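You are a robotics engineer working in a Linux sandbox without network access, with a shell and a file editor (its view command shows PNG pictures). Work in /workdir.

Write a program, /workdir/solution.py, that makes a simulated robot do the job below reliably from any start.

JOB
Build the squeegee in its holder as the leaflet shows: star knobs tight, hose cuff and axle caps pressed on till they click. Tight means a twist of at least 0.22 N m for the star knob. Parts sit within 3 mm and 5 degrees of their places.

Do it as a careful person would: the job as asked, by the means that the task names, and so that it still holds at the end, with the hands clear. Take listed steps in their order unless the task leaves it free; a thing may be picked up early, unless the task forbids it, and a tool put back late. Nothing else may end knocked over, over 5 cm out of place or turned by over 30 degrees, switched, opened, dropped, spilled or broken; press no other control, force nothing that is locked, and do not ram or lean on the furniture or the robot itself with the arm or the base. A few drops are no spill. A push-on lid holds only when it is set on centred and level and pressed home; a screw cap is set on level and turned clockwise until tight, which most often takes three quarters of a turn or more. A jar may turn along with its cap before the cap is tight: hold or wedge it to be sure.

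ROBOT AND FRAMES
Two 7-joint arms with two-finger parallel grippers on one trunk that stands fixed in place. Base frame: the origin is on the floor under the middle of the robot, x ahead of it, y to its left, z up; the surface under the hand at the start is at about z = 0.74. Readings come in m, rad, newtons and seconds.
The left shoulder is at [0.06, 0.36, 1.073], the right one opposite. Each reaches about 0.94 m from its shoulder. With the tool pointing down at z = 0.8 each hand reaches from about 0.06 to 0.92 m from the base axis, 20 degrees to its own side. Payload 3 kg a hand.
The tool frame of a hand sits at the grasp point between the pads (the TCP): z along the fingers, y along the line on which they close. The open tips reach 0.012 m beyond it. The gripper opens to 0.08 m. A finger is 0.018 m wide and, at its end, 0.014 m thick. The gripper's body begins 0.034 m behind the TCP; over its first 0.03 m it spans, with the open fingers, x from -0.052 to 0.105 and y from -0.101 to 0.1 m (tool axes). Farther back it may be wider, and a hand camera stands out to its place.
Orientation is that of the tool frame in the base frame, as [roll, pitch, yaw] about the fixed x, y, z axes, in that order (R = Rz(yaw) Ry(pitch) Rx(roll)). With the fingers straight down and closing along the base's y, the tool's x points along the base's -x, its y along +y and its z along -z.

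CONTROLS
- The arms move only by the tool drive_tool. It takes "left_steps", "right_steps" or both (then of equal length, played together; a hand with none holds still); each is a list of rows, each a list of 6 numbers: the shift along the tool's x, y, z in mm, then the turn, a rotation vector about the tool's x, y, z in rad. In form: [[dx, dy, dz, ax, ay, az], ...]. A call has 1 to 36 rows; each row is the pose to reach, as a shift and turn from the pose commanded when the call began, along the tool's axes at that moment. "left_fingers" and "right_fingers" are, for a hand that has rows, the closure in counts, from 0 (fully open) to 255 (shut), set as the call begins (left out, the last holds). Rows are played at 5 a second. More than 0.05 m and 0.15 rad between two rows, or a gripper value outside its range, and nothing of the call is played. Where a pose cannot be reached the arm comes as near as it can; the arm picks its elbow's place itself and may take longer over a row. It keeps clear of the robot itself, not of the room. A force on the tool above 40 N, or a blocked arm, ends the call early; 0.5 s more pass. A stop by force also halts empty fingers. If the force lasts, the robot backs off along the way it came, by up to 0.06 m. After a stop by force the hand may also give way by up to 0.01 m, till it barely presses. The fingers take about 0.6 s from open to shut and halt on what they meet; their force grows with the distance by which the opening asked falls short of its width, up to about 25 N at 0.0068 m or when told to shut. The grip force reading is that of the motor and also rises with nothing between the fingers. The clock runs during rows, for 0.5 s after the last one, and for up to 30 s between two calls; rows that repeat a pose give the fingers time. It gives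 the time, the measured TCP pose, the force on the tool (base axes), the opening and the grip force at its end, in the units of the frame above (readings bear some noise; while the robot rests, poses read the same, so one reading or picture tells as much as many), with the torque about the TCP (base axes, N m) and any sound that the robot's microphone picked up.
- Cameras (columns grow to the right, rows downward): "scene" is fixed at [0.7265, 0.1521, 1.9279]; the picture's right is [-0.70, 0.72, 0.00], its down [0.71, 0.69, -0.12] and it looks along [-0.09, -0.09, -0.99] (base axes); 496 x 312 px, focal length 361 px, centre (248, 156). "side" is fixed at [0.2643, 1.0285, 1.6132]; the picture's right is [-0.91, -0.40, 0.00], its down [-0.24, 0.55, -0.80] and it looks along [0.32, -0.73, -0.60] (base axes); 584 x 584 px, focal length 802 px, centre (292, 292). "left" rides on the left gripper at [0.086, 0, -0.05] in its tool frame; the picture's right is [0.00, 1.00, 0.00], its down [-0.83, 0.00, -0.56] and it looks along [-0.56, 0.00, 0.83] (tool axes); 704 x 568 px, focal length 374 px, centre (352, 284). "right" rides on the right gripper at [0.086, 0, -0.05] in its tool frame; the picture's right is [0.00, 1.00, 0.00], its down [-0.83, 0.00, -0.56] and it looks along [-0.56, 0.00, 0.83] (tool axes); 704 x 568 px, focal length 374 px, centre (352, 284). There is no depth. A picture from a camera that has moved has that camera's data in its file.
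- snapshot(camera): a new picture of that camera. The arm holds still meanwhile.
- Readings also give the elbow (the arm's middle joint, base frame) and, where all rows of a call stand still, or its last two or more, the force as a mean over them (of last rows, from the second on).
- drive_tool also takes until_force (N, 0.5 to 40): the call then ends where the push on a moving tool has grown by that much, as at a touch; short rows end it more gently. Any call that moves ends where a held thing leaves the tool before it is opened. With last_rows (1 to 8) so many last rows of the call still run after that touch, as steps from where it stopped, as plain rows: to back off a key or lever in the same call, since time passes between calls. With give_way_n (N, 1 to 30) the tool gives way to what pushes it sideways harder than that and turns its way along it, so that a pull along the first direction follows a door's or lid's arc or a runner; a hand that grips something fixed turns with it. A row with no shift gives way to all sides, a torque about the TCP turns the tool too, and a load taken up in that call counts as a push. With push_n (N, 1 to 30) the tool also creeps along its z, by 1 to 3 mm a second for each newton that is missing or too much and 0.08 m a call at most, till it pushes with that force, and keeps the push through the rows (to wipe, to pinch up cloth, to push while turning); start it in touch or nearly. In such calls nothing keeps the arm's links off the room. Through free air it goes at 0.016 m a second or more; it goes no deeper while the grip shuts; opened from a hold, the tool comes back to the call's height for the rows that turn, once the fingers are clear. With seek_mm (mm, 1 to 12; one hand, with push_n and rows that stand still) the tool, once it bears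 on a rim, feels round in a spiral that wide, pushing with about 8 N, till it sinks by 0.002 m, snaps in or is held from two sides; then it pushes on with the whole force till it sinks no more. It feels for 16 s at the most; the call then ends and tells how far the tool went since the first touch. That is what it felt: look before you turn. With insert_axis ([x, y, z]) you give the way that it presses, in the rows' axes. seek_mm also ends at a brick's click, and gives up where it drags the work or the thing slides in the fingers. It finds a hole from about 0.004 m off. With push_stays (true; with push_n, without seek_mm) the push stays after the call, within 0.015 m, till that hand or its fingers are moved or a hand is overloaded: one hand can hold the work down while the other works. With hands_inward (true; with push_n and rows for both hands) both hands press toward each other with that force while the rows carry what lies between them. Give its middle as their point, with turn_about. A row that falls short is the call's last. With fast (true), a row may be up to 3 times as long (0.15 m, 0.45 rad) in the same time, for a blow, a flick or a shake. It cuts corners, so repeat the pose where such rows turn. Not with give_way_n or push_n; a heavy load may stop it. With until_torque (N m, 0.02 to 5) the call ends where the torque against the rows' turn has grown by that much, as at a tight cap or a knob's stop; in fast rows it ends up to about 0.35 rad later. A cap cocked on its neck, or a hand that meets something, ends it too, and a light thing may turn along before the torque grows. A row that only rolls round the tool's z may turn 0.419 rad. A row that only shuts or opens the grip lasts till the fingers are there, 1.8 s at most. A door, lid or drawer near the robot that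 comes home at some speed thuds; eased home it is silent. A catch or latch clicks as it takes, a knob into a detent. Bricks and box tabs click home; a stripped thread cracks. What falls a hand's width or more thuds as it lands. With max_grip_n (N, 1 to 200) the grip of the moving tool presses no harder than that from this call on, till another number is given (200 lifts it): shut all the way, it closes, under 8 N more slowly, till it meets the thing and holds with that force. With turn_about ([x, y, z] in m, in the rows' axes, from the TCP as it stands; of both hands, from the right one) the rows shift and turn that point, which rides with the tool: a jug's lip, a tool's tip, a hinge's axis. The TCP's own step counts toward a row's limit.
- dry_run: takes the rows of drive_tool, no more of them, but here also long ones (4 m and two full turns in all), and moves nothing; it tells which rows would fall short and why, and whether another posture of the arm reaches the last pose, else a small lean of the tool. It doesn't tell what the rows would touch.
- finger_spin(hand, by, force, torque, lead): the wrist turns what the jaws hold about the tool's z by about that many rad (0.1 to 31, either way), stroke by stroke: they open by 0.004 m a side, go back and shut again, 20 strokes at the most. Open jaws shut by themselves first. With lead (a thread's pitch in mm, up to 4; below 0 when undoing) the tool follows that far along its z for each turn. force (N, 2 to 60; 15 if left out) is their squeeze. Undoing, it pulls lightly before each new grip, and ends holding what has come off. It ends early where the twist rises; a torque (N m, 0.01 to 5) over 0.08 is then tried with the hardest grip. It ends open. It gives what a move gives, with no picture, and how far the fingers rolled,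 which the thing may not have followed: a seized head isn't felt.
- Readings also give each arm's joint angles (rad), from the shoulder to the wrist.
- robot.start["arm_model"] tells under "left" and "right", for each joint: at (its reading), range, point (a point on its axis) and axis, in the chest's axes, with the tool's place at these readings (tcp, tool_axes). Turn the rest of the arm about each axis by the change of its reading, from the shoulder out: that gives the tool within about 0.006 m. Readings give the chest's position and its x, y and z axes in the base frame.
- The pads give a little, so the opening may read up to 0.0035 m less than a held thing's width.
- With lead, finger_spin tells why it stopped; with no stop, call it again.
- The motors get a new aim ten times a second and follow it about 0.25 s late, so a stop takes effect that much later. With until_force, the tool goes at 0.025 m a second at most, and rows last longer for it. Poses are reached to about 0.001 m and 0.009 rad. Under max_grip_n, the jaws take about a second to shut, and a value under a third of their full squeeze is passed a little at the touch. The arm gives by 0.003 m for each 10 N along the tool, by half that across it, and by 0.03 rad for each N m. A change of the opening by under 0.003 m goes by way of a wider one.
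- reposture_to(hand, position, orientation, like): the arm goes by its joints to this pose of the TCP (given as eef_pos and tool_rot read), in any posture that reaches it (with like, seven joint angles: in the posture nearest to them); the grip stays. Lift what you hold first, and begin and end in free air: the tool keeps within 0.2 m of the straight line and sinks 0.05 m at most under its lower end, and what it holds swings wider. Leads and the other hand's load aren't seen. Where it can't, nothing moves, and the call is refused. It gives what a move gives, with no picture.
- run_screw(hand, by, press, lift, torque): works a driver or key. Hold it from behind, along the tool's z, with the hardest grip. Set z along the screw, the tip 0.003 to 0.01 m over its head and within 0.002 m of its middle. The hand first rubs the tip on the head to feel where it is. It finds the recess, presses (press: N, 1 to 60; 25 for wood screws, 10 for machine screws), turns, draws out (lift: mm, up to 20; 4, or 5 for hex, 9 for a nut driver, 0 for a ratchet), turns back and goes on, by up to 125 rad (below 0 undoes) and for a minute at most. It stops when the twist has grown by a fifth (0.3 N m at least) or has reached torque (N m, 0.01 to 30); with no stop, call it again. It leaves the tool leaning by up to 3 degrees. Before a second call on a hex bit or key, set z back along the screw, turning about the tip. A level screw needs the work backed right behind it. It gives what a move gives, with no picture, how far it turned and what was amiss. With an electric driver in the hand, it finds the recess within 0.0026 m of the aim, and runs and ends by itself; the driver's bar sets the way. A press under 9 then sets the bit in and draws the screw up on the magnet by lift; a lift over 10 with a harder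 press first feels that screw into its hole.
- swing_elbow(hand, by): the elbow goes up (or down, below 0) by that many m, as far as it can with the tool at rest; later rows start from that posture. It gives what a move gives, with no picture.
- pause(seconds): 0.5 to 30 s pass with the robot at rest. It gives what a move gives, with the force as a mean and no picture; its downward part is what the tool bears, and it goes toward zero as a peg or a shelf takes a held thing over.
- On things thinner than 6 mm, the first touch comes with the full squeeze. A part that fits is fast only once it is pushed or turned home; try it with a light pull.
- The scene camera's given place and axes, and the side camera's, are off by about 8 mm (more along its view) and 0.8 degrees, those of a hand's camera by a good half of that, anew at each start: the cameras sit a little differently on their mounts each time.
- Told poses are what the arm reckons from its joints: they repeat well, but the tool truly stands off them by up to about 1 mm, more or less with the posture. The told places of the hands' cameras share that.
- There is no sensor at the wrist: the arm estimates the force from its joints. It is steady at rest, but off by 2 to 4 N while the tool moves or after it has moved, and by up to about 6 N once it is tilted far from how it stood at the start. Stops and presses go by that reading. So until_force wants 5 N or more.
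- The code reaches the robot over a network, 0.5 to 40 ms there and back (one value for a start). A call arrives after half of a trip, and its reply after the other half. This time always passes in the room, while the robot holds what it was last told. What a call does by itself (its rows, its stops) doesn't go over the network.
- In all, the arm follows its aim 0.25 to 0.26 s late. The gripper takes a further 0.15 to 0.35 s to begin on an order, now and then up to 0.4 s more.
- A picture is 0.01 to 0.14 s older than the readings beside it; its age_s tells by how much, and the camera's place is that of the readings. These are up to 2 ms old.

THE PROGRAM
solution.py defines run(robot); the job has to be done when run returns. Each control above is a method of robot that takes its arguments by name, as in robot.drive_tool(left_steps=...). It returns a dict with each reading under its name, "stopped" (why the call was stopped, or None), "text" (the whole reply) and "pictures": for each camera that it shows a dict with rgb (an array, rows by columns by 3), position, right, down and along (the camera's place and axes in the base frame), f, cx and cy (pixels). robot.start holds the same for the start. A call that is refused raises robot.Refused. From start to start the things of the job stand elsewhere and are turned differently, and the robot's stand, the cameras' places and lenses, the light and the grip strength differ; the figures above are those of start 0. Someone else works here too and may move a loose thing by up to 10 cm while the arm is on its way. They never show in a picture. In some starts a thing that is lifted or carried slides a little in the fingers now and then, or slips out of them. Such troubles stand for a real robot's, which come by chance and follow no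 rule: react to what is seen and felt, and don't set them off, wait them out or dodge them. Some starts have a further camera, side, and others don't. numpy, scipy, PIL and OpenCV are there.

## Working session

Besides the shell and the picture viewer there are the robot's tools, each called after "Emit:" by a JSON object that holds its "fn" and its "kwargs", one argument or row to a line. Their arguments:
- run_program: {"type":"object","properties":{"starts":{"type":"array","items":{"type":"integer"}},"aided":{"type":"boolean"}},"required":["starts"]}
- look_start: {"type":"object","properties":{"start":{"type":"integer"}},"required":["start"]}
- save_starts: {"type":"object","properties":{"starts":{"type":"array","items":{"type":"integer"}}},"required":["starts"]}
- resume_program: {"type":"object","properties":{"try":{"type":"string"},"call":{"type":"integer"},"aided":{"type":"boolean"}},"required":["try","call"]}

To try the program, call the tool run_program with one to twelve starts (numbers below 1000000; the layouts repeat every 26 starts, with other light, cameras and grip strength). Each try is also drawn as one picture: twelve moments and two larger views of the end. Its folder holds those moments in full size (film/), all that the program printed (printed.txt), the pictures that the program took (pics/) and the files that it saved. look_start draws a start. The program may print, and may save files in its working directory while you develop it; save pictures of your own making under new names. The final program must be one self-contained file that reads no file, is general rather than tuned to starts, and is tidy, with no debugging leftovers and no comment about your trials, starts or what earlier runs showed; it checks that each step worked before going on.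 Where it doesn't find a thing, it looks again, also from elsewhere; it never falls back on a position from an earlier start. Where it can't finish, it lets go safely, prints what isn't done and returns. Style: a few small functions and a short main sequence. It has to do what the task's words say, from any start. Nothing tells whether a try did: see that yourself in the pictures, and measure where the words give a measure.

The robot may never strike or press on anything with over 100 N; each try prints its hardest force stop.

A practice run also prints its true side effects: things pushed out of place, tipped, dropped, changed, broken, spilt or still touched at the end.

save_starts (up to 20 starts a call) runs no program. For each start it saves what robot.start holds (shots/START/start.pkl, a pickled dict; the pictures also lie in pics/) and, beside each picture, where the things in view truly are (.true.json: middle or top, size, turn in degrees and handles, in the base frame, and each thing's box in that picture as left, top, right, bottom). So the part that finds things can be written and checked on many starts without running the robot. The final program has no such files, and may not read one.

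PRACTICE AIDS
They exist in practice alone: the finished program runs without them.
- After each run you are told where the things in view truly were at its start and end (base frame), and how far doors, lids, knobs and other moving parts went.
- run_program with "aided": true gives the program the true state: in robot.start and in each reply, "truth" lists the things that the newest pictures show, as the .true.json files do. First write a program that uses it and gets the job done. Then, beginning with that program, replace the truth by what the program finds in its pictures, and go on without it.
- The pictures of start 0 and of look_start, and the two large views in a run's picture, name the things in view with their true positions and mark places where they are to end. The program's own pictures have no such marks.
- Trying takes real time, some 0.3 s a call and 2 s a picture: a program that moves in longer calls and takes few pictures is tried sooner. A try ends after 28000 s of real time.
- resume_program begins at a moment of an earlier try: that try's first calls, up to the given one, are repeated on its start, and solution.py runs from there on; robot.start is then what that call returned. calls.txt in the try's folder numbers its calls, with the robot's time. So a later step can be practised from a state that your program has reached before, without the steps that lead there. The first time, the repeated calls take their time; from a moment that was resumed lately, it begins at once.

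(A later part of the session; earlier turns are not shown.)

```bash
cd /workdir; cat src/10_geometry.py src/20_hand.py
```

```text
"""Builds the squeegee in its holder, step by step as the leaflet shows.

Each hand first calibrates its camera on the slots of the squeegee body. Each part is then
found by its colour, measured by fitting its outline, measured again in the fingers, set on
with a guarded move and checked. The tool leans away from the shoulder to gain reach.
Lengths are in metres and angles in radians; a pose is a 4 x 4 matrix in the base frame.
"""
import re
from contextlib import suppress
from copy import copy
from dataclasses import dataclass, field, replace
from functools import cache, partial
from itertools import product

import cv2
import numpy as np
from scipy.optimize import least_squares
from scipy.spatial.transform import Rotation

TABLE = 0.74
PLATE, PLATE_THICKNESS = 0.052, 0.016   # the top of the body over the bench
COVER_TOP = TABLE + PLATE + 0.018
ARC = 0.6                   # radius of the body, the strips and the cover
SLOTS, SLOT_HALF_WIDTH, SLOT_END = (-0.0213, 0.0227), 0.0032, 0.1727
STUDS, AXLES = (0.135, 0.06, -0.06, -0.135), (0.205, -0.205)
STUD_TOP, AXLE_TOP, NECK_TOP = 0.0345, 0.0315, 0.047     # over the top of the body
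LOBE = 2 * np.pi / 5        # from one lobe of a knob to the next
LEAD = 0.00125 / 2 / np.pi  # how far a knob sinks for each radian
THREAD = 12 * np.pi         # how far a knob turns at least before it meets its washer
GRIP = 33                   # N; the pads then slip on a knob at about 0.4 N m, which spares the thread
UPPER_ARM, FOREARM = 0.3266, 0.3928
OVER_PINS = TABLE + PLATE + PLATE_THICKNESS + 0.013
AWKWARD = 2.5               # the cost from which a way to grip a part is avoided
TRAVEL = 0.93               # height of the TCP between places
POSTURE = [-0.25, 0.25, 0, 2.0, -0.1, 0.7, -2.8]    # joint angles of an arm at rest


class Setback(Exception):
    """A step did not go as planned."""


# ---------------------------------------------------------------- poses

def shift(x=0.0, y=0.0, z=0.0):
    pose = np.eye(4)
    pose[:3, 3] = x, y, z
    return pose


def turn(x=0.0, y=0.0, z=0.0):
    pose = np.eye(4)
    pose[:3, :3] = Rotation.from_rotvec([x, y, z]).as_matrix()
    return pose


def twist(step):
    return shift(*step[:3]) @ turn(*step[3:])


def untwist(pose):
    return np.r_[pose[:3, 3], Rotation.from_matrix(pose[:3, :3]).as_rotvec()]


def apply(pose, points):
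    return np.asarray(points) @ pose[:3, :3].T + pose[:3, 3]


inv = np.linalg.inv
DOWN = np.diag([-1.0, 1.0, -1.0, 1.0])


def tool(position, yaw, lean=0.0, roll=0.0):
    """A tool pose. At yaw 0 the camera is on the robot's side; a lean lifts the camera."""
    return shift(*position) @ turn(z=yaw) @ turn(y=lean) @ turn(x=roll) @ DOWN


def raised(pose, by):
    return shift(z=by) @ pose


def at_height(pose, z):
    return raised(pose, z - pose[2, 3])


def heading(pose):
    return np.arctan2(pose[1, 0], pose[0, 0])


def wrapped(angle):
    return (angle + np.pi) % (2 * np.pi) - np.pi


def distance(a, b):
    return np.linalg.norm(a[:3, 3] - b[:3, 3])


def sag(y):
    """How far the arc runs ahead of its middle at y."""
    return ARC - np.sqrt(ARC ** 2 - np.square(y))


def on_arc(y, z=0.0, x=0.0):
    return shift(sag(y) + x, y, z)


def slid(pose, by):
    """The pose of an arc that has slid along itself."""
    return pose @ shift(ARC) @ turn(z=by / ARC) @ shift(-ARC)


# ---------------------------------------------------------------- parts

def ring(radius, z, count=32, lobes=0.0):
    angle = np.linspace(0, 2 * np.pi, count, endpoint=False)
    radius = radius + lobes * np.cos(5 * angle)
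    return np.c_[radius * np.cos(angle), radius * np.sin(angle), np.full(count, z)]


def turned(*profile):
    """A convex turned piece, from (radius, height) pairs in millimetres."""
    return [np.vstack([ring(r / 1000, z / 1000) for r, z in profile])]


def pillar(y, radius, foot, top):
    """A round piece that stands on the arc at y."""
    return apply(on_arc(y), np.vstack([ring(radius, foot), ring(radius, top)]))


def swept(half_length, *sections):
    """Convex pieces of an arc, from cross-sections of (half width, height) in millimetres."""
    pieces, stations = [], np.linspace(-half_length, half_length, 19)
    for section in sections:
        cuts = [[(sag(y) + side * w / 1000, y, z / 1000) for w, z in section for side in (-1, 1)]
                for y in stations]
        pieces += [np.array(a + b) for a, b in zip(cuts, cuts[1:])]
    return pieces


def star():
    """Convex pieces of the star knob: its hub and the wedges of its five-lobed head."""
    rings = [ring(r / 1000, z / 1000, 40, 0.00175) for r, z in ((14.9, 13.8), (15.7, 14.7), (15.7, 24), (13.7, 26))]
    wedges = [np.array([r[j] for r in rings for j in (i - 1, i)] + [(0, 0, 0.0138), (0, 0, 0.026)])
              for i in range(40)]
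    return wedges + turned((8.2, 0), (9.2, 1), (9.2, 14))


@dataclass(eq=False)
class Kind:
    name: str
    pieces: list
    contrast: tuple         # weights of R, G and B in which the part outshines its background
    hue: tuple              # log(R/G) and log(B/G) under the bench's white balance, where it is pale
    grip_width: float
    grip_height: float = 0.002                  # of the fingertips over the part's foot
    brightness: tuple = (25, 400)
    hue_spread: float = 0.3
    fill: float = 0.6                           # least share of its outline that has this colour
    rims: list = field(default_factory=list)    # dark holes in the top, as (x, y, z, radius)
    wall: float = 0.0                           # how far off its axis a ring is taken by its wall
    squeeze: float = GRIP
    tilts: tuple = ()                           # at which it rests when it has fallen over
    mouth: float = None                         # a radius at which its foot is hollow and its top is not

    def __post_init__(self):
        corners = np.vstack(self.pieces)
        radii = np.linalg.norm(corners[:, :2], axis=1)
        self.height, self.radius = corners[:, 2].max(), radii.max()
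        self.grip_top = corners[radii > min(self.grip_width / 2, self.radius) - 0.0002, 2].max()
        self.widest = np.percentile(corners[radii > self.radius - 0.0002, 2], [0, 100])

    def resting(self, tilt):
        """Its pose with the top tilted toward -x, from the point of the bench under its middle."""
        pose = turn(y=-tilt) @ shift(z=-self.height / 2)
        return raised(pose, -apply(pose, np.vstack(self.pieces))[:, 2].min())


@dataclass(eq=False)
class Part:
    kind: Kind
    pose: np.ndarray
    score: float = 0.0

    @property
    def middle(self):
        return self.pose @ shift(z=self.kind.height / 2)

    @property
    def tilt(self):
        return np.arccos(np.clip(self.pose[2, 2], -1, 1))

    @property
    def fallen(self):
        return self.tilt > 0.5

    @property
    def floor(self):
        """The height of what a loose part rests on: the bench or, after a fall, the cover."""
        return COVER_TOP if self.middle[2, 3] > COVER_TOP else TABLE

    @property
    def corners(self):
        return apply(self.pose, np.vstack(self.kind.pieces))


WARM, WHITE = (1, 0, -1), (1, 0, 0)
TUMBLES = (np.pi / 2, np.pi)
STRIP = swept(0.17, [(1.4, 0), (2.2, 1), (2.2, 40)], [(4.8, 40), (4.8, 48.2), (4, 49)])
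STRIP_MIDDLE = shift(0.01, 0, 0.0245)
PLAIN = Kind("plain rubber strip", STRIP, (1, -1, 0), (0.85, -0.05), 0.0096)
NOTCHED = Kind("notched rubber strip", STRIP, (0, 1, -1), (0.41, -0.87), 0.0096)
COVER = Kind("clamp cover", swept(0.168, [(27.5, 0), (27.5, 9)]), (0, 0, -1), (-0.04, 0.09), 0.055,
             brightness=(40, 125), hue_spread=0.12)
WASHER = Kind("thick washer", turned((11.5, 0), (12.15, 0.6), (12.15, 7.4), (11.5, 8)), (2, 0, -1.3), (-0.02, 0.03),
              0.024, brightness=(140, 400), hue_spread=0.11)
KNOB = Kind("star knob", star(), WARM, (0.04, -0.55), 0.034, 0.0085, brightness=(70, 400),
            tilts=(1.0, *TUMBLES), mouth=0.001)
GRID = Kind("debris grid", turned((11, 0), (11, 17.4), (10.4, 18)), WARM, (0.6, -0.41), 0.022, 0.0105, hue_spread=0.34,
            fill=0.45, tilts=TUMBLES, mouth=0.0)
SEAL = Kind("neck seal", turned((22, 0), (22.6, 0.7), (22.6, 7.3), (22, 8)), (-1, 2, -1), (-0.72, -0.32), 0.009,
            0.003, hue_spread=0.45, fill=0.45, wall=0.018, squeeze=6)
CUFF = Kind("hose cuff", turned((18.6, 0), (19.6, 1), (19.6, 49.6), (18.6, 50.6)), (-1.4, 0, 1), (-0.7, 0.55),
            0.039, 0.028, tilts=(np.pi / 2,))
BUSH = Kind("flanged bush", turned((11.4, 0), (11.9, 0.5), (11.9, 2.5)) + turned((8, 2.5), (8, 19.6), (6.5, 21)),
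            WARM, (0.13, -0.52), 0.016, 0.005, hue_spread=0.4, tilts=(1.8, np.pi))
WHEEL = Kind("bumper wheel", turned((25.5, 0), (27, 1.5), (27, 15.5), (25.5, 17)), WHITE, (-0.03, 0.04), 0.054,
             0.006, brightness=(150, 400), hue_spread=0.12, fill=0.45, rims=[(0, 0, 0.017, 0.0168)])
CAP = Kind("axle cap", turned((10.3, 0), (11, 0.7), (11, 12.4), (7, 14.5), (1, 15.2)), (1, -1, 0), (0.75, -0.02),
           0.022, 0.002, tilts=TUMBLES, mouth=0.001)
STRIPS, ARCS = (PLAIN, NOTCHED), (PLAIN, NOTCHED, COVER)
ROUND = (WASHER, KNOB, GRID, SEAL, CUFF, BUSH, WHEEL, CAP)
# What shows best of a part in the fingers and on the body, and which part marks another's post.
HUB = replace(WHEEL, pieces=turned((16.9, 18), (16.9, 18.1)), contrast=(-1, 0, 0), rims=[],
              brightness=(20, 130), hue_spread=0.25)
NECK = replace(HUB, name="neck", pieces=turned((13.6, 45.8), (12.6, 47)), contrast=WHITE,
               rims=[(0, 0, 0.0466, 0.0115)], brightness=(40, 400), fill=0.2)
SHOWING = {PLAIN: replace(PLAIN, pieces=STRIP[18:]), NOTCHED: replace(NOTCHED, pieces=STRIP[18:]), WHEEL: HUB,
           GRID: replace(GRID, pieces=turned((11.3, 9), (11.3, 17.4), (10.6, 18)))}
GUIDES = {KNOB: WASHER, GRID: NECK, CUFF: SEAL, WHEEL: BUSH, CAP: WHEEL}

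PINS, PIN_RADIUS = (0.1, -0.1), 0.0035
POSTS = [(0, 0.015, NECK_TOP), *((y, 0.004, STUD_TOP) for y in STUDS), *((y, 0.004, AXLE_TOP) for y in AXLES)]
POST_PIECES = [pillar(y, radius, 0, top) for y, radius, top in POSTS]
BODY = Kind("squeegee body", swept(0.223, [(30.5, -16), (30.5, 0)]) + POST_PIECES, (1 / 3, 1 / 3, 1 / 3), (0, 0), 0.03)
HOLDER = (swept(0.2, [(40, -52), (40, -44.5)]) + [pillar(y, 0.012, -0.046, -0.012) for y in PINS]
          + [pillar(y, PIN_RADIUS, -0.012, 0) for y in PINS] + [pillar(y, 0.008, -0.046, -0.04) for y in (0.181, -0.181)])


# ---------------------------------------------------------------- moving

class Hand:
    """One arm with its gripper and camera. Both hands share one dict of readings."""

    def __init__(self, robot, name, readings):
        self.robot, self.name, self.readings = robot, name, readings
        self.side = 1 if name == "left" else -1
        model = robot.start["arm_model"][name]
        self.shoulder = np.add(readings["chest position"], model["point"][0])
        self.aim = self.pose
        self.mount = np.zeros(6)        # true place of the camera, from its told place
        self.body = None                # the squeegee body as this hand sees it
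        self.gain = bench_gain(robot.start["pictures"][name])
        self.source = None              # the pose in which it took what it holds
        self.clicked = False

    def read(self, what):
        return np.array(self.readings[f"{self.name}_{what}"])

    @property
    def pose(self):
        pose = shift(*self.read("eef_pos"))
        pose[:3, :3] = Rotation.from_euler("xyz", self.read("tool_rot")).as_matrix()
        return pose

    @property
    def width(self):
        return float(self.read("gripper_width"))

    def bearing(self, position):
        return np.arctan2(position[1] - self.shoulder[1], position[0] - self.shoulder[0])

    def wrist(self, pose):
        """How far the shoulder is from the wrist along and across the tool, and the last joint's turn."""
        x, y, z = (self.shoulder - pose[:3, 3]) @ pose[:3, :3]
        middle = -self.side * 0.8
        return z + 0.207, np.hypot(x, y) - 0.088, middle + wrapped(np.arctan2(y, x) - middle)

    def angles(self, pose):
        """Position, tilt vector and yaw of a tool pose, the yaw within the wrist's travel."""
        axis = np.cross([0, 0, -1], pose[:3, 2])
        sine = np.linalg.norm(axis)
        tilt = axis * np.arctan2(sine, -pose[2, 2]) / max(sine, 1e-12)
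        near = self.bearing(pose[:3, 3]) + self.wrist(pose)[2]
        return np.r_[pose[:3, 3], tilt, near + wrapped(heading(turn(*-tilt) @ pose @ DOWN) - near)]

    def reaches(self, *poses, spare=0.006):
        """Whether the arm is long enough for the poses, and its last two joints have the travel."""
        for along, across, roll in map(self.wrist, poses):
            length = np.hypot(along, across)
            if not (0.25 < length < UPPER_ARM + FOREARM - spare and -3.55 < self.side * roll < 1.98):
                return False
            elbow = np.arccos((length ** 2 + FOREARM ** 2 - UPPER_ARM ** 2) / (2 * length * FOREARM))
            if np.arctan2(across, -along) - elbow < -0.33:
                return False
        return True

    def play(self, poses, width=None, **options):
        """Plays one row for each pose. Returns why the call ended early, or None."""
        rows = [untwist(inv(self.aim) @ pose) * [1000, 1000, 1000, 1, 1, 1] for pose in poses]
        options[self.name + "_steps"] = np.round(rows, 5).tolist()
        if width is not None:
            options[self.name + "_fingers"] = int(np.clip(round(255 * (1 - width / 0.08)), 0, 255))
        try:
            reply = self.robot.drive_tool(**options)
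        except self.robot.Refused as refusal:
            raise Setback(f"a move was refused: {refusal}") from refusal
        self.readings.update(reply)
        self.clicked |= bool(re.search(r"heard:.*(click|snap)", reply["text"]))
        short = "out of reach" if "out of reach" in reply["text"] else None
        ended = reply["stopped"] or short
        self.aim = self.pose if ended else poses[-1]
        return ended

    def path(self, goals, pace):
        poses, start = [], self.angles(self.aim)
        for goal in map(self.angles, goals):
            step = goal - start
            swing = np.linalg.norm(step[3:6]) + abs(step[6])
            count = int(max(np.linalg.norm(step[:3]) / pace, swing / 0.14)) + 1
            for q in np.linspace(start, goal, count + 1)[1:]:
                poses.append(shift(*q[:3]) @ turn(*q[3:6]) @ turn(z=q[6]) @ DOWN)
            start = goal
        return poses

    def go(self, *goals, width=None, pace=0.045, settle=2):
        """Moves through free air by way of the goals."""
        poses = self.path(goals, pace)
        poses += poses[-1:] * settle
        while poses:
            swings = [np.linalg.norm(untwist(inv(self.aim) @ pose)[3:]) for pose in poses[:36]]
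            count = next((i for i, swing in enumerate(swings) if swing > 2.8), len(swings))
            ended = self.play(poses[:count], width)
            if ended:
                raise Setback(f"the {self.name} hand was stopped: {ended}")
            poses, width = poses[count:], None
        if settle:
            self.find_aim(0.001)

    def find_aim(self, slack):
        """The arm's aim drifts from call to call, most under load; in free air it is the pose that is read."""
        if distance(self.pose, self.aim) > slack:
            self.aim = self.pose

    def trim(self, goal, width=None):
        """Moves to the goal and takes up what the arm leaves of the way."""
        self.go(goal, width=width)
        miss = untwist(inv(self.pose) @ goal)
        if np.linalg.norm(miss[:3]) > 0.0004 or np.linalg.norm(miss[3:]) > 0.004:
            self.play([self.aim @ twist(miss)] * 2)

    def travel(self, goal, width=None, height=TRAVEL, pace=0.045):
        """Goes up, across and down to the goal."""
        up = at_height(self.aim, max(height, self.aim[2, 3]))
        self.go(up, at_height(goal, max(height, goal[2, 3])), goal, width=width, pace=pace)

    def feel(self, *goals, force=6, pace=0.004):
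        """Moves gently by way of the goals. Returns whether it met something."""
        poses = self.path(goals, pace)[:35]
        met = self.play(poses + poses[-1:], until_force=force)
        if met and force < 8:       # the reading jumps in free air too, so a light touch has to be felt twice
            poses = poses[np.argmin([distance(pose, self.pose) for pose in poses]) + 1:] + poses[-1:]
            met = self.play(poses, until_force=force)
        return bool(met)

    def seek(self, force=10):
        """Presses down and feels round for the way in. Returns whether it found one."""
        ended = self.play([self.aim] * 2, push_n=force, seek_mm=4, insert_axis=(-self.aim[2, :3]).tolist())
        self.aim = self.pose
        return bool(ended)

    def grip(self, width, squeeze=GRIP):
        return self.play([self.aim], width, max_grip_n=squeeze)

    def holds(self, kind):
        return -0.005 < self.width - kind.grip_width < 0.009

    def take(self, kind, squeeze=None):
        """Shuts the fingers on a part and checks that they hold it."""
        struck = "force" in (self.grip(0, squeeze or kind.squeeze) or "") or distance(self.pose, self.aim) > 0.005
        if struck or not self.holds(kind):
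            raise Setback(f"the fingers missed the {kind.name}")
        self.source, self.clicked = self.aim, False

    def let_go(self, play=0.008):
        self.grip(self.width + play)
        self.source = None
        self.go(raised(self.aim, 0.05))

    def look(self):
        return View(self.robot.snapshot(camera=self.name)["pictures"][self.name], self)

    @property
    def twisted(self):
        """Whether the shoulder has drifted toward a posture in which it runs out of travel."""
        return abs(self.read("joint angles")[[0, 2]]).max() > 1.25

    def park(self):
        rest = tool(np.r_[self.shoulder[:2] + [0.62, self.side * 0.15], 1.0], -self.side * 2.6, 0.2)
        with suppress(Setback):
            if distance(self.aim, rest) > 0.01:
                self.travel(rest)
        if self.twisted and self.aim[2, 3] > TRAVEL - 0.01:
            with suppress(self.robot.Refused):
                self.readings.update(self.robot.reposture_to(
                    hand=self.name, position=rest[:3, 3].tolist(), like=POSTURE,
                    orientation=Rotation.from_matrix(rest[:3, :3]).as_euler("xyz").tolist()))
                self.aim = self.pose
```

```bash
cd /workdir; cat src/30_vision.py
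```

```text
# ---------------------------------------------------------------- seeing

BENCH = np.array([135.0, 163.0, 188.0], np.float32)
# Edges of a finger pad's outline: both ends (mm from the pad's face) and the normal in the picture.
PAD_EDGES = [((7.3, 1, 9.8), (7.3, 7, 9.8), (0, -1)),
             ((-8.75, 1, -6.3), (-8.75, 7, -6.3), (0, 1)),
             ((-8.75, 0, -5.5), (-8.75, 0, 0), (-0.94, 0.33)),
             ((-8.6, 0, 8.2), (-6, 0, 11.2), (-1, 0))]


def sample(image, pixels):
    pixels = pixels.astype(np.float32)
    return cv2.remap(image, pixels[..., 0], pixels[..., 1], cv2.INTER_LINEAR,
                     borderMode=cv2.BORDER_REPLICATE)


def hues(rgb):
    light = np.log(rgb + 4)
    return light[..., [0, 2]] - light[..., 1:2]


def bench_gain(picture):
    """Gains of R, G and B that give the bench its usual colour in this camera."""
    view = View(picture)
    patch, seen = view.from_above(cv2.blur(view.rgb, (5, 5)), TABLE, (0.76, picture["position"][1]), (0.16, 0.3), 0.008)
    hue = hues(patch[seen]) @ [1, 1j]
    commonest = max(hue[::5], key=lambda value: np.sum(abs(hue - value) < 0.03))
    return BENCH / np.percentile(patch[seen][abs(hue - commonest) < 0.04], 65, axis=0)


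def finger_pieces(width):
    """Convex pieces of both fingers in the tool frame."""
    tip = [(x, y, z) for x in (-0.0095, 0.0095) for y in (0, 0.0135) for z in (-0.006, 0.012)]
    shank = [(x, y, z) for x in (-0.0105, 0.0105)
             for y, z in ((0.008, -0.006), (0.0135, -0.006), (0.027, -0.022), (0.01, -0.036), (0.027, -0.036))]
    return [(np.array(piece) + [0, width / 2, 0]) * [1, side, 1] for piece in (tip, shank) for side in (-1, 1)]


class View:
    """A picture with its camera; that of a hand is white balanced and knows what is hidden."""

    def __init__(self, picture, hand=None):
        self.rgb = picture["rgb"].astype(np.float32)
        self.told = shift(*picture["position"])
        axes = np.array([picture["right"], picture["down"], picture["along"]]).T
        self.told[:3, :3] = Rotation.from_matrix(axes).as_matrix()
        self.focal, self.centre = picture["f"], np.array([picture["cx"], picture["cy"]]) - 0.5
        self.mount = hand.mount if hand else np.zeros(6)
        self.floor = TABLE      # the height at which loose parts are looked for
        self.open = np.pad(np.ones(np.subtract(self.rgb.shape[:2], 6), np.uint8), 3)
        if hand:
            self.tcp = hand.pose
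            self.rgb *= hand.gain
            self.expose()
            self.hide(finger_pieces(hand.width), self.tcp, 3 if hand.mount.any() else 25)

    def expose(self):
        coarse = cv2.blur(self.rgb, (5, 5))[::5, ::5]
        bench = coarse[np.linalg.norm(hues(coarse) - hues(BENCH), axis=-1) < 0.05]
        if len(bench) > 300:
            self.rgb *= BENCH[1] / np.percentile(bench[:, 1], 65)

    @property
    def camera(self):
        return self.told @ twist(self.mount)

    def project(self, points, camera=None):
        local = apply(inv(self.camera if camera is None else camera), points)
        return local[..., :2] / np.maximum(local[..., 2:], 0.01) * self.focal + self.centre

    def ground(self, pixel, z):
        """The point at height z that is seen at this pixel."""
        camera = self.camera
        ray = camera[:3, :3] @ np.r_[(np.asarray(pixel) - self.centre) / self.focal, 1]
        return camera[:3, 3] + ray * (z - camera[2, 3]) / min(ray[2], -1e-6)

    def shows(self, pixels):
        return sample(self.open, pixels[None])[0] > 0

    def hulls(self, pieces, pose):
        """The outline in the picture of each piece, as its corners and their pixels."""
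        pixels = np.split(self.project(apply(pose, np.vstack(pieces))), np.cumsum([len(p) for p in pieces]))
        for corners, spots in zip(pieces, pixels):
            order = cv2.convexHull(spots.astype(np.float32), returnPoints=False)[:, 0]
            yield corners[order], spots[order]

    def paint(self, pieces, pose):
        mask = np.zeros_like(self.open)
        for _, spots in self.hulls(pieces, pose):
            cv2.fillConvexPoly(mask, np.round(spots * 16).astype(np.int32), 1, shift=4)
        return mask

    def hide(self, pieces, pose, margin=4):
        self.open[cv2.dilate(self.paint(pieces, pose), np.ones((2 * margin + 1,) * 2)) > 0] = 0

    def channel(self, weights):
        return cv2.GaussianBlur(self.rgb @ np.float32(weights), (0, 0), 0.8)

    def coloured(self, kind):
        """Mask of the pixels that have the colour of this kind of part."""
        rgb = cv2.GaussianBlur(self.rgb, (0, 0), 0.8)
        light, hue, wanted = rgb.mean(axis=-1), hues(rgb) @ [1, 1j], complex(*kind.hue)
        if abs(wanted) < 0.2:
            near = abs(hue - wanted) < kind.hue_spread
        else:
            near = (abs(hue) > 0.55 * abs(wanted)) & (abs(np.angle(hue / wanted)) < kind.hue_spread)
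        return (near & (light > kind.brightness[0]) & (light < kind.brightness[1])).astype(np.uint8) & self.open

    def from_above(self, image, z, middle, half, step):
        """The image laid on the plane at height z (rows along x), and where it is seen."""
        x, y = (m + np.arange(-round(h / step), round(h / step) + 1) * step for m, h in zip(middle, half))
        pixels = self.project(np.stack(np.broadcast_arrays(x[:, None], y[None], z), axis=-1))
        return sample(image, pixels), sample(self.open, pixels) > 0


def find_edges(image, pixels, normals, reach):
    """The steepest fall of the image along each normal: its offset in pixels and its steepness."""
    offsets = np.arange(-reach - 1, reach + 1.1, 0.5)
    lines = pixels[:, None] + offsets[:, None] * normals[:, None]
    along = (normals[:, ::-1] * [1, -1])[:, None]
    profile = sum(sample(image, lines + k * along) for k in (-1, 0, 1)) / 3
    fall, offsets = profile[:, :-2] - profile[:, 2:], offsets[1:-1]
    best = np.argmax((fall * np.exp(-0.5 * (offsets / reach) ** 2))[:, 1:-1], axis=1) + 1
    before, peak, after = (fall[np.arange(len(best)), best + k] for k in (-1, 0, 1))
    nudge = (before - after) / np.minimum(before - 2 * peak + after, -1e-6) / 4
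    return offsets[best] + np.clip(nudge, -0.5, 0.5), np.where(peak >= np.maximum(before, after), peak, 0)


def image_normals(view, pose, points, outward):
    """Normals in the picture of level edges with these outward directions."""
    pixels = view.project(apply(pose, points))
    along = view.project(apply(pose, points + 1e-4 * np.cross(outward, [0, 0, 1]))) - pixels
    out = view.project(apply(pose, points + 1e-4 * outward)) - pixels
    normals = along[:, ::-1] * [1, -1] / np.linalg.norm(along, axis=1, keepdims=True)
    return normals * np.sign(np.sum(normals * out, axis=1, keepdims=True))


def outline(view, kind, pose):
    """Points on the visible outline of a part, with their outward normals in the picture."""
    corners, spots = zip(*view.hulls(kind.pieces, pose))
    start, end = np.vstack(corners), np.vstack([np.roll(c, -1, axis=0) for c in corners])
    sides = np.vstack([np.roll(s, -1, axis=0) - s for s in spots])
    lengths = np.linalg.norm(sides, axis=1) + 1e-9
    counts = np.clip(np.ceil(lengths / 5), 1, 12).astype(int)
    index = np.repeat(np.arange(len(counts)), counts)
    share = (np.arange(len(index)) - (np.cumsum(counts) - counts)[index] + 0.5) / counts[index]
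    points = start[index] + share[:, None] * (end - start)[index]
    normals = (sides[:, ::-1] * [1, -1] / lengths[:, None])[index]
    pixels = view.project(apply(pose, points))
    outer = sample(view.paint(kind.pieces, pose) * 255, (pixels + 1.6 * normals)[None])[0] < 100
    points, normals = points[outer], normals[outer]
    for x, y, z, radius in kind.rims:
        rim = ring(radius, z) + [x, y, 0]
        points = np.vstack([points, rim])
        normals = np.vstack([normals, image_normals(view, pose, rim, -ring(1, 0))])
    return points, normals


def slot_edges(view, pose):
    """Points on the edges of the body's slots and pin holes, with normals toward the dark side."""
    points, outward = [], []
    y, across = np.linspace(-0.168, 0.168, 70), np.linspace(-0.0018, 0.0018, 6)
    for slot in SLOTS:
        for side in (-1, 1):
            points += [np.c_[sag(y) + slot + side * SLOT_HALF_WIDTH, y, 0 * y],
                       np.c_[sag(SLOT_END) + slot + across, side * SLOT_END + 0 * across, 0 * across]]
            outward += [-side * np.c_[1 + 0 * y, -y / ARC, 0 * y], np.tile([0, -side, 0], (len(across), 1))]
    points = np.vstack(points + [apply(on_arc(y), ring(PIN_RADIUS, 0, 20)) for y in PINS])
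    outward = np.vstack(outward + [-ring(1, 0, 20) for _ in PINS])
    behind = sample(view.paint(POST_PIECES, pose) * 255, view.project(apply(pose, points))[None])[0] > 0
    return points[~behind], image_normals(view, pose, points[~behind], outward[~behind])


def match_edges(view, image, kind, pose, reach):
    """Model points, their normals, the pixels where edges were found, and which count."""
    points, normals = slot_edges(view, pose) if kind is BODY else outline(view, kind, pose)
    pixels = view.project(apply(pose, points))
    shown = view.shows(pixels)
    if shown.sum() < 12:
        raise Setback("a part is out of sight")
    points, normals, pixels = points[shown], normals[shown], pixels[shown]
    offsets, steepness = find_edges(image, pixels, normals, reach)
    return points, normals, pixels + offsets[:, None] * normals, steepness > max(4, 0.15 * np.percentile(steepness, 80))


def fit(view, kind, pose, spread, frame=None, reaches=(8, 4, 2)):
    """Fits a pose to the edges in a view; spread says how free it is along the frame's axes.

    Returns the pose and the share of the outline that lies on an edge of the picture.
    """
    image = view.channel(kind.contrast)
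    frame = pose if frame is None else frame
    spread, local, step = np.array(spread), inv(frame) @ pose, np.zeros(6)
    for reach in reaches:
        points, normals, found, clear = match_edges(view, image, kind, pose, reach)

        def misses(trial):
            spots = view.project(apply(frame @ twist(trial * spread) @ local, points))
            return np.sum((spots - found) * normals, axis=1)

        slopes = np.array([misses(step + d) - misses(step - d) for d in 1e-3 * np.eye(6)]).T / 2e-3
        for _ in range(4):
            miss = misses(step)
            weighted = slopes.T * clear / (1 + (miss / (0.25 * reach + 0.2)) ** 2)
            step = step - np.linalg.solve(weighted @ slopes + np.eye(6), weighted @ miss + step)
        pose = frame @ twist(step * spread) @ local
    return pose, np.mean(clear & (abs(misses(step)) < 1.3))


def match_arc(view, image, z, bands):
    """The pose on the plane at z where the image is high along bands of (x, half width, half length, value)."""
    step, middle, half = 0.002, np.array([0.74, 0.0]), np.array([0.34, 0.65])
    plan, seen = view.from_above(image, z, middle, half, step)
    plan[~seen] = np.median(plan[seen])
    grid = np.stack(np.meshgrid(np.arange(-70, 71), np.arange(-125, 126), [0], indexing="ij"), axis=-1)[:, :, 0] * step
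    best = (-np.inf, None)
    for yaw in np.arange(-0.4, 0.41, 0.02):
        x, y, _ = apply(turn(z=-yaw), grid).transpose(2, 0, 1)
        pattern = np.zeros(x.shape, np.float32)
        for offset, half_width, half_length, value in bands:
            pattern[(abs(x - sag(y) - offset) < half_width) & (abs(y) < half_length)] = value
        pattern[pattern < 0] *= pattern[pattern > 0].sum() / -pattern[pattern < 0].sum()
        scores = cv2.filter2D(plan, -1, pattern / pattern[pattern > 0].sum(), borderType=cv2.BORDER_REPLICATE)
        cell = np.unravel_index(np.argmax(scores), scores.shape)
        if scores[cell] > best[0]:
            best = (scores[cell], shift(*(middle - half + np.array(cell) * step), z) @ turn(z=yaw))
    return best[1]


LEVEL = (0.02, 0.02, 0.0003, 0, 0, 0.2)     # spread of a part that stands on the bench
ANYHOW = (0.01, 0.01, 0.01, 0.05, 0.15, 0.05)


def find_body(view, z=TABLE + PLATE, tilt=0.01):
    bands = [(0, 0.042, 0.24, -1), (0, 0.03, 0.222, 1), *((slot, 0.003, SLOT_END, -4) for slot in SLOTS)]
    guess = match_arc(view, view.channel(WHITE), z, bands)
    guesses = [slid(guess, by) for by in np.arange(-0.03, 0.031, 0.005)]
    fits = [fit(view, BODY, pose, (0.02, 0.02, 0.01, tilt, tilt, 0.1), reaches=(6, 4, 3, 2)) for pose in guesses]
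    return max(fits, key=lambda result: result[1])


def pad_edges(views, width):
    """Points on the outline of both finger pads (tool frame), their normals, and where they are seen."""
    image = -np.mean([view.channel((1 / 3,) * 3) for view in views], axis=0)
    shifts = np.stack(np.meshgrid(np.arange(-45, 46), np.arange(-45, 46)), axis=-1).reshape(-1, 1, 2)
    results = []
    for side in (-1, 1):
        points = np.vstack([np.linspace(a, b, 8) for a, b, _ in PAD_EDGES]) / 1000
        points = (points + [0, width / 2, 0]) * [1, side, 1]
        normals = np.repeat([normal for _, _, normal in PAD_EDGES], 8, axis=0) * [side, 1]
        trials = views[0].project(apply(views[0].tcp, points)) + shifts
        falls = sample(image, trials - 1.5 * normals) - sample(image, trials + 1.5 * normals)
        pixels = trials[np.argmax(np.minimum(falls, 30).sum(axis=1))]
        offsets, steepness = find_edges(image, pixels, normals, 2)
        results.append((points, normals, pixels + offsets[:, None] * normals, steepness > 4))
    return [np.concatenate(pair) for pair in zip(*results)]


def calibrate(hand, views):
    """Finds the camera's true mount and the body's pose from the slots and the finger pads."""
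    fits = [find_body(view) for view in views]
    sightings = [(view, match_edges(view, view.channel(BODY.contrast), BODY, pose, 2))
                 for view, (pose, support) in zip(views, fits) if support > 0.4]
    if len(sightings) < 3:
        raise Setback("the body was not seen clearly")
    pads = pad_edges(views, hand.width)
    rough = max(fits, key=lambda result: result[1])[0]
    rough = shift(*rough[:2, 3], TABLE + PLATE) @ turn(z=heading(rough))
    spread = np.r_[[0.005] * 3, [0.008] * 3, 0.02, 0.02, 0.001, 1e-5, 1e-5, 0.05,
                   ([0.0004] * 3 + [0.001] * 3) * len(sightings)]

    def gaps(view, mount, pose, edges):
        points, normals, found, clear = edges
        spots = view.project(apply(pose, points), view.told @ twist(mount))
        return np.sum((spots - found) * normals, axis=1)[clear]

    def misses(trial):
        mount, offset, *errors = (trial * spread).reshape(-1, 6)
        slots = [0.4 * gaps(view, mount, rough @ twist(offset) @ twist(error), edges)
                 for (view, edges), error in zip(sightings, errors)]
        return np.concatenate([trial, gaps(views[0], mount, views[0].tcp, pads), *slots])

    solution = least_squares(misses, np.zeros(len(spread)), loss="soft_l1").x * spread
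    hand.mount, hand.body = solution[:6], rough @ twist(solution[6:12])


def match_ends(view, kind, pose):
    """Slides a long part along its arc to where it best covers its colour."""
    votes = 2.0 * view.coloured(kind) - view.open
    return max((slid(pose, by) for by in sorted(np.arange(-0.04, 0.041, 0.002), key=abs)),
               key=lambda trial: np.sum(votes * view.paint(kind.pieces, trial)))


def measure(view, kind, guess, spread=LEVEL, alone=True):
    """Fits a part near the guess, and scores it from 0 to 1 by its edges and by its colour, which it may have alone."""
    colour, best = view.coloured(kind), Part(kind, guess)
    frame = shift(*best.middle[:3, 3]) if kind in ROUND else guess
    for angle in (0, 0.42, -0.42) if kind is KNOB else (0,):
        try:
            pose, support = fit(view, kind, guess @ turn(z=angle), spread, frame)
        except Setback:
            continue
        shape = view.paint(kind.pieces, pose)
        near, far = (cv2.dilate(shape, np.ones((size, size))) for size in (7, 17))
        fill, spill = (np.sum(colour & area) / max(np.sum(view.open & area), 30) for area in (shape, far - near))
        score = support * min(fill / kind.fill, 1) * max(1 - 2 * spill * alone, 0)
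        if score > best.score:
            best = Part(kind, pose, score)
    return best


def is_inverted(view, part):
    """Whether the end that a standing part turns up shows the hole of its foot."""
    light, kind = view.channel((1 / 3,) * 3), part.kind
    mouth = view.project(apply(part.pose, ring(kind.mouth, kind.height * (part.tilt < 1))))
    whole = light[view.paint(kind.pieces, part.pose) > 0]
    return view.shows(mouth).all() and np.median(sample(light, mouth[None])) < 0.58 * np.percentile(whole, 80)


def is_reversed(view, cuff):
    """Whether a lying cuff has the grooves of its foot at the end that was taken for its top."""
    heights = np.arange(0.004, 0.0151, 0.001)
    lines = [[apply(cuff.pose, (0, y, z)) + [0, 0, CUFF.radius] for y in (-0.003, 0, 0.003) for z in end]
             for end in (heights, CUFF.height - heights)]
    light = sample(view.channel((1 / 3,) * 3), view.project(lines)).reshape(2, 3, -1).mean(axis=1)
    foot, top = np.median(abs(np.diff(light, 2)), axis=1)
    return top > foot


def remeasure(view, part):
    """Measures a part that rests on the bench, upright or not."""
    if 0.5 < part.tilt < 3:
        part = measure(view, part.kind, part.pose, (*LEVEL[:3], 0.08, 0.08, 0.2))
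        wrong_way = part.kind is CUFF and is_reversed(view, part)
    else:
        part = measure(view, part.kind, part.pose)
        wrong_way = part.score and part.kind.mouth is not None and is_inverted(view, part) != part.fallen
    return replace(part, score=part.score / 3) if wrong_way else part


def toppled(view, part):
    """The part in the pose of a fallen one, if that fits better. Only a whole, steep view can tell."""
    kind, found = part.kind, [part]
    ray = view.camera[:3, 3] - part.middle[:3, 3]
    if np.linalg.norm(ray[:2]) > 0.6 * ray[2] or not view.shows(view.project(apply(part.middle, ring(kind.radius, 0)))).all():
        return part
    votes = 2.0 * view.coloured(kind) - view.open
    for tilt in kind.tilts:
        rest = kind.resting(tilt)
        place = view.ground(view.project(part.middle[:3, 3]), view.floor + Part(kind, rest).middle[2, 3])
        guesses = [shift(*place[:2], view.floor) @ turn(z=yaw) @ rest
                   for yaw in np.arange(12 if tilt < 3 else 1) * np.pi / 6]
        guesses.sort(key=lambda guess: -np.sum(votes * view.paint(kind.pieces, guess)))
        found += [remeasure(view, Part(kind, guess)) for guess in guesses[:4]]
    return max(found, key=lambda found: found.score * (found is part or found.score > 0.5))


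def blobs(view, kind):
    """Where the colour of a round part gathers, and where the part then stands if some of it is hidden."""
    step, middle, half = 0.002, np.array([0.77, 0.0]), np.array([0.26, 0.76])
    plan, seen = view.from_above(np.float32(view.coloured(kind)), view.floor + 0.7 * kind.height, middle, half, step)
    size = round(kind.radius / step / 0.9) | 1
    disc = cv2.getStructuringElement(cv2.MORPH_ELLIPSE, (2 * round(kind.radius / step) + 1,) * 2)
    seen &= cv2.morphologyEx(np.maximum(plan, ~seen), cv2.MORPH_OPEN, np.ones((2 * size + 5,) * 2)) < 0.5
    plan *= seen            # wide patches of the colour, like the floor, count as hidden
    scores = cv2.GaussianBlur(plan, (0, 0), 0.7 * size) - cv2.GaussianBlur(plan, (0, 0), 1.6 * size)
    votes = cv2.filter2D(2 * plan - seen, -1, np.float32(disc))
    for peak in np.argwhere((scores > 0.07) & (scores == cv2.dilate(scores, np.ones((2 * size + 1,) * 2)))):
        near = np.clip(peak + np.argwhere(disc) - len(disc) // 2, 0, np.subtract(plan.shape, 1))
        for cell in [peak] if seen[tuple(near.T)].all() else [peak, near[np.argmax(votes[tuple(near.T)])]]:
            yield shift(*(middle - half + cell * step), view.floor)


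def spot(view, kind):
    """What may be parts of this kind that stand on the floor of this view."""
    if kind in ROUND:
        return [remeasure(view, Part(kind, guess)) for guess in blobs(view, kind)]
    bands = [(0, kind.grip_width / 2 + 0.01, 0.19, -1), (0, kind.grip_width / 2, 0.17, 1)]
    guess = match_arc(view, np.float32(view.coloured(kind)), TABLE + 0.9 * kind.height, bands)
    return [measure(view, kind, match_ends(view, kind, measure(view, kind, at_height(guess, TABLE)).pose))]


def has_shoulder(view, pose):
    """Whether a strip on its side shows the step under its head more plainly than one at its foot."""
    heights, face = np.arange(0.036, 0.0441, 0.0005), np.sign(pose[2, 0]) * 0.0035
    lines = [[[apply(pose, (sag(y) + face, y, z)) for z in edge] for y in np.linspace(-0.16, 0.16, 33)]
             for edge in (heights, PLAIN.height - heights)]
    light = sample(view.channel((1 / 3,) * 3), view.project(lines).reshape(66, -1, 2)).reshape(2, 33, -1)
    head, foot = np.median((light[..., :-6] + light[..., 6:] - 2 * light[..., 3:-3]).max(axis=-1), axis=1)
    return head > foot


def measure_fallen(view, kind, guess):
    """Measures a strip that may lie in any way."""
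    for reaches in ((24, 16, 8), (8, 4, 2)):
        with suppress(Setback):
            guess = match_ends(view, kind, fit(view, kind, guess, ANYHOW, guess @ STRIP_MIDDLE, reaches)[0])
    part = measure(view, kind, guess, ANYHOW)
    wrong_way = part.tilt > 2.3 or part.tilt > 0.8 and not has_shoulder(view, part.pose)
    return replace(part, score=part.score / 2) if wrong_way else part


def spot_fallen(view, kind):
    """A strip that has fallen on the bench or on the body, from the largest patch of its colour."""
    colour = view.coloured(kind)
    patch = max(cv2.findContours(colour, cv2.RETR_EXTERNAL, cv2.CHAIN_APPROX_NONE)[0], key=len, default=[])
    if len(patch) < 200:
        return Part(kind, np.eye(4))
    corners, votes = cv2.boxPoints(cv2.minAreaRect(patch)), 2.0 * colour - view.open
    x, y, _ = max(np.diff([view.ground(corner, TABLE) for corner in corners], axis=0), key=np.linalg.norm)
    ways = product((0.018, PLATE + 0.022), np.arctan2(y, x) + np.array([0.5, -0.5]) * np.pi, np.arange(-4, 5) * np.pi / 8)
    guesses = [shift(*view.ground(corners.mean(axis=0), TABLE + z)) @ turn(z=yaw) @ turn(y=roll) @ inv(STRIP_MIDDLE)
               for z, yaw, roll in ways]
    guesses.sort(key=lambda guess: -np.sum(votes * view.paint(STRIP, guess)))
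    return max((measure_fallen(view, kind, guess) for guess in guesses[:16]), key=lambda part: part.score)
```

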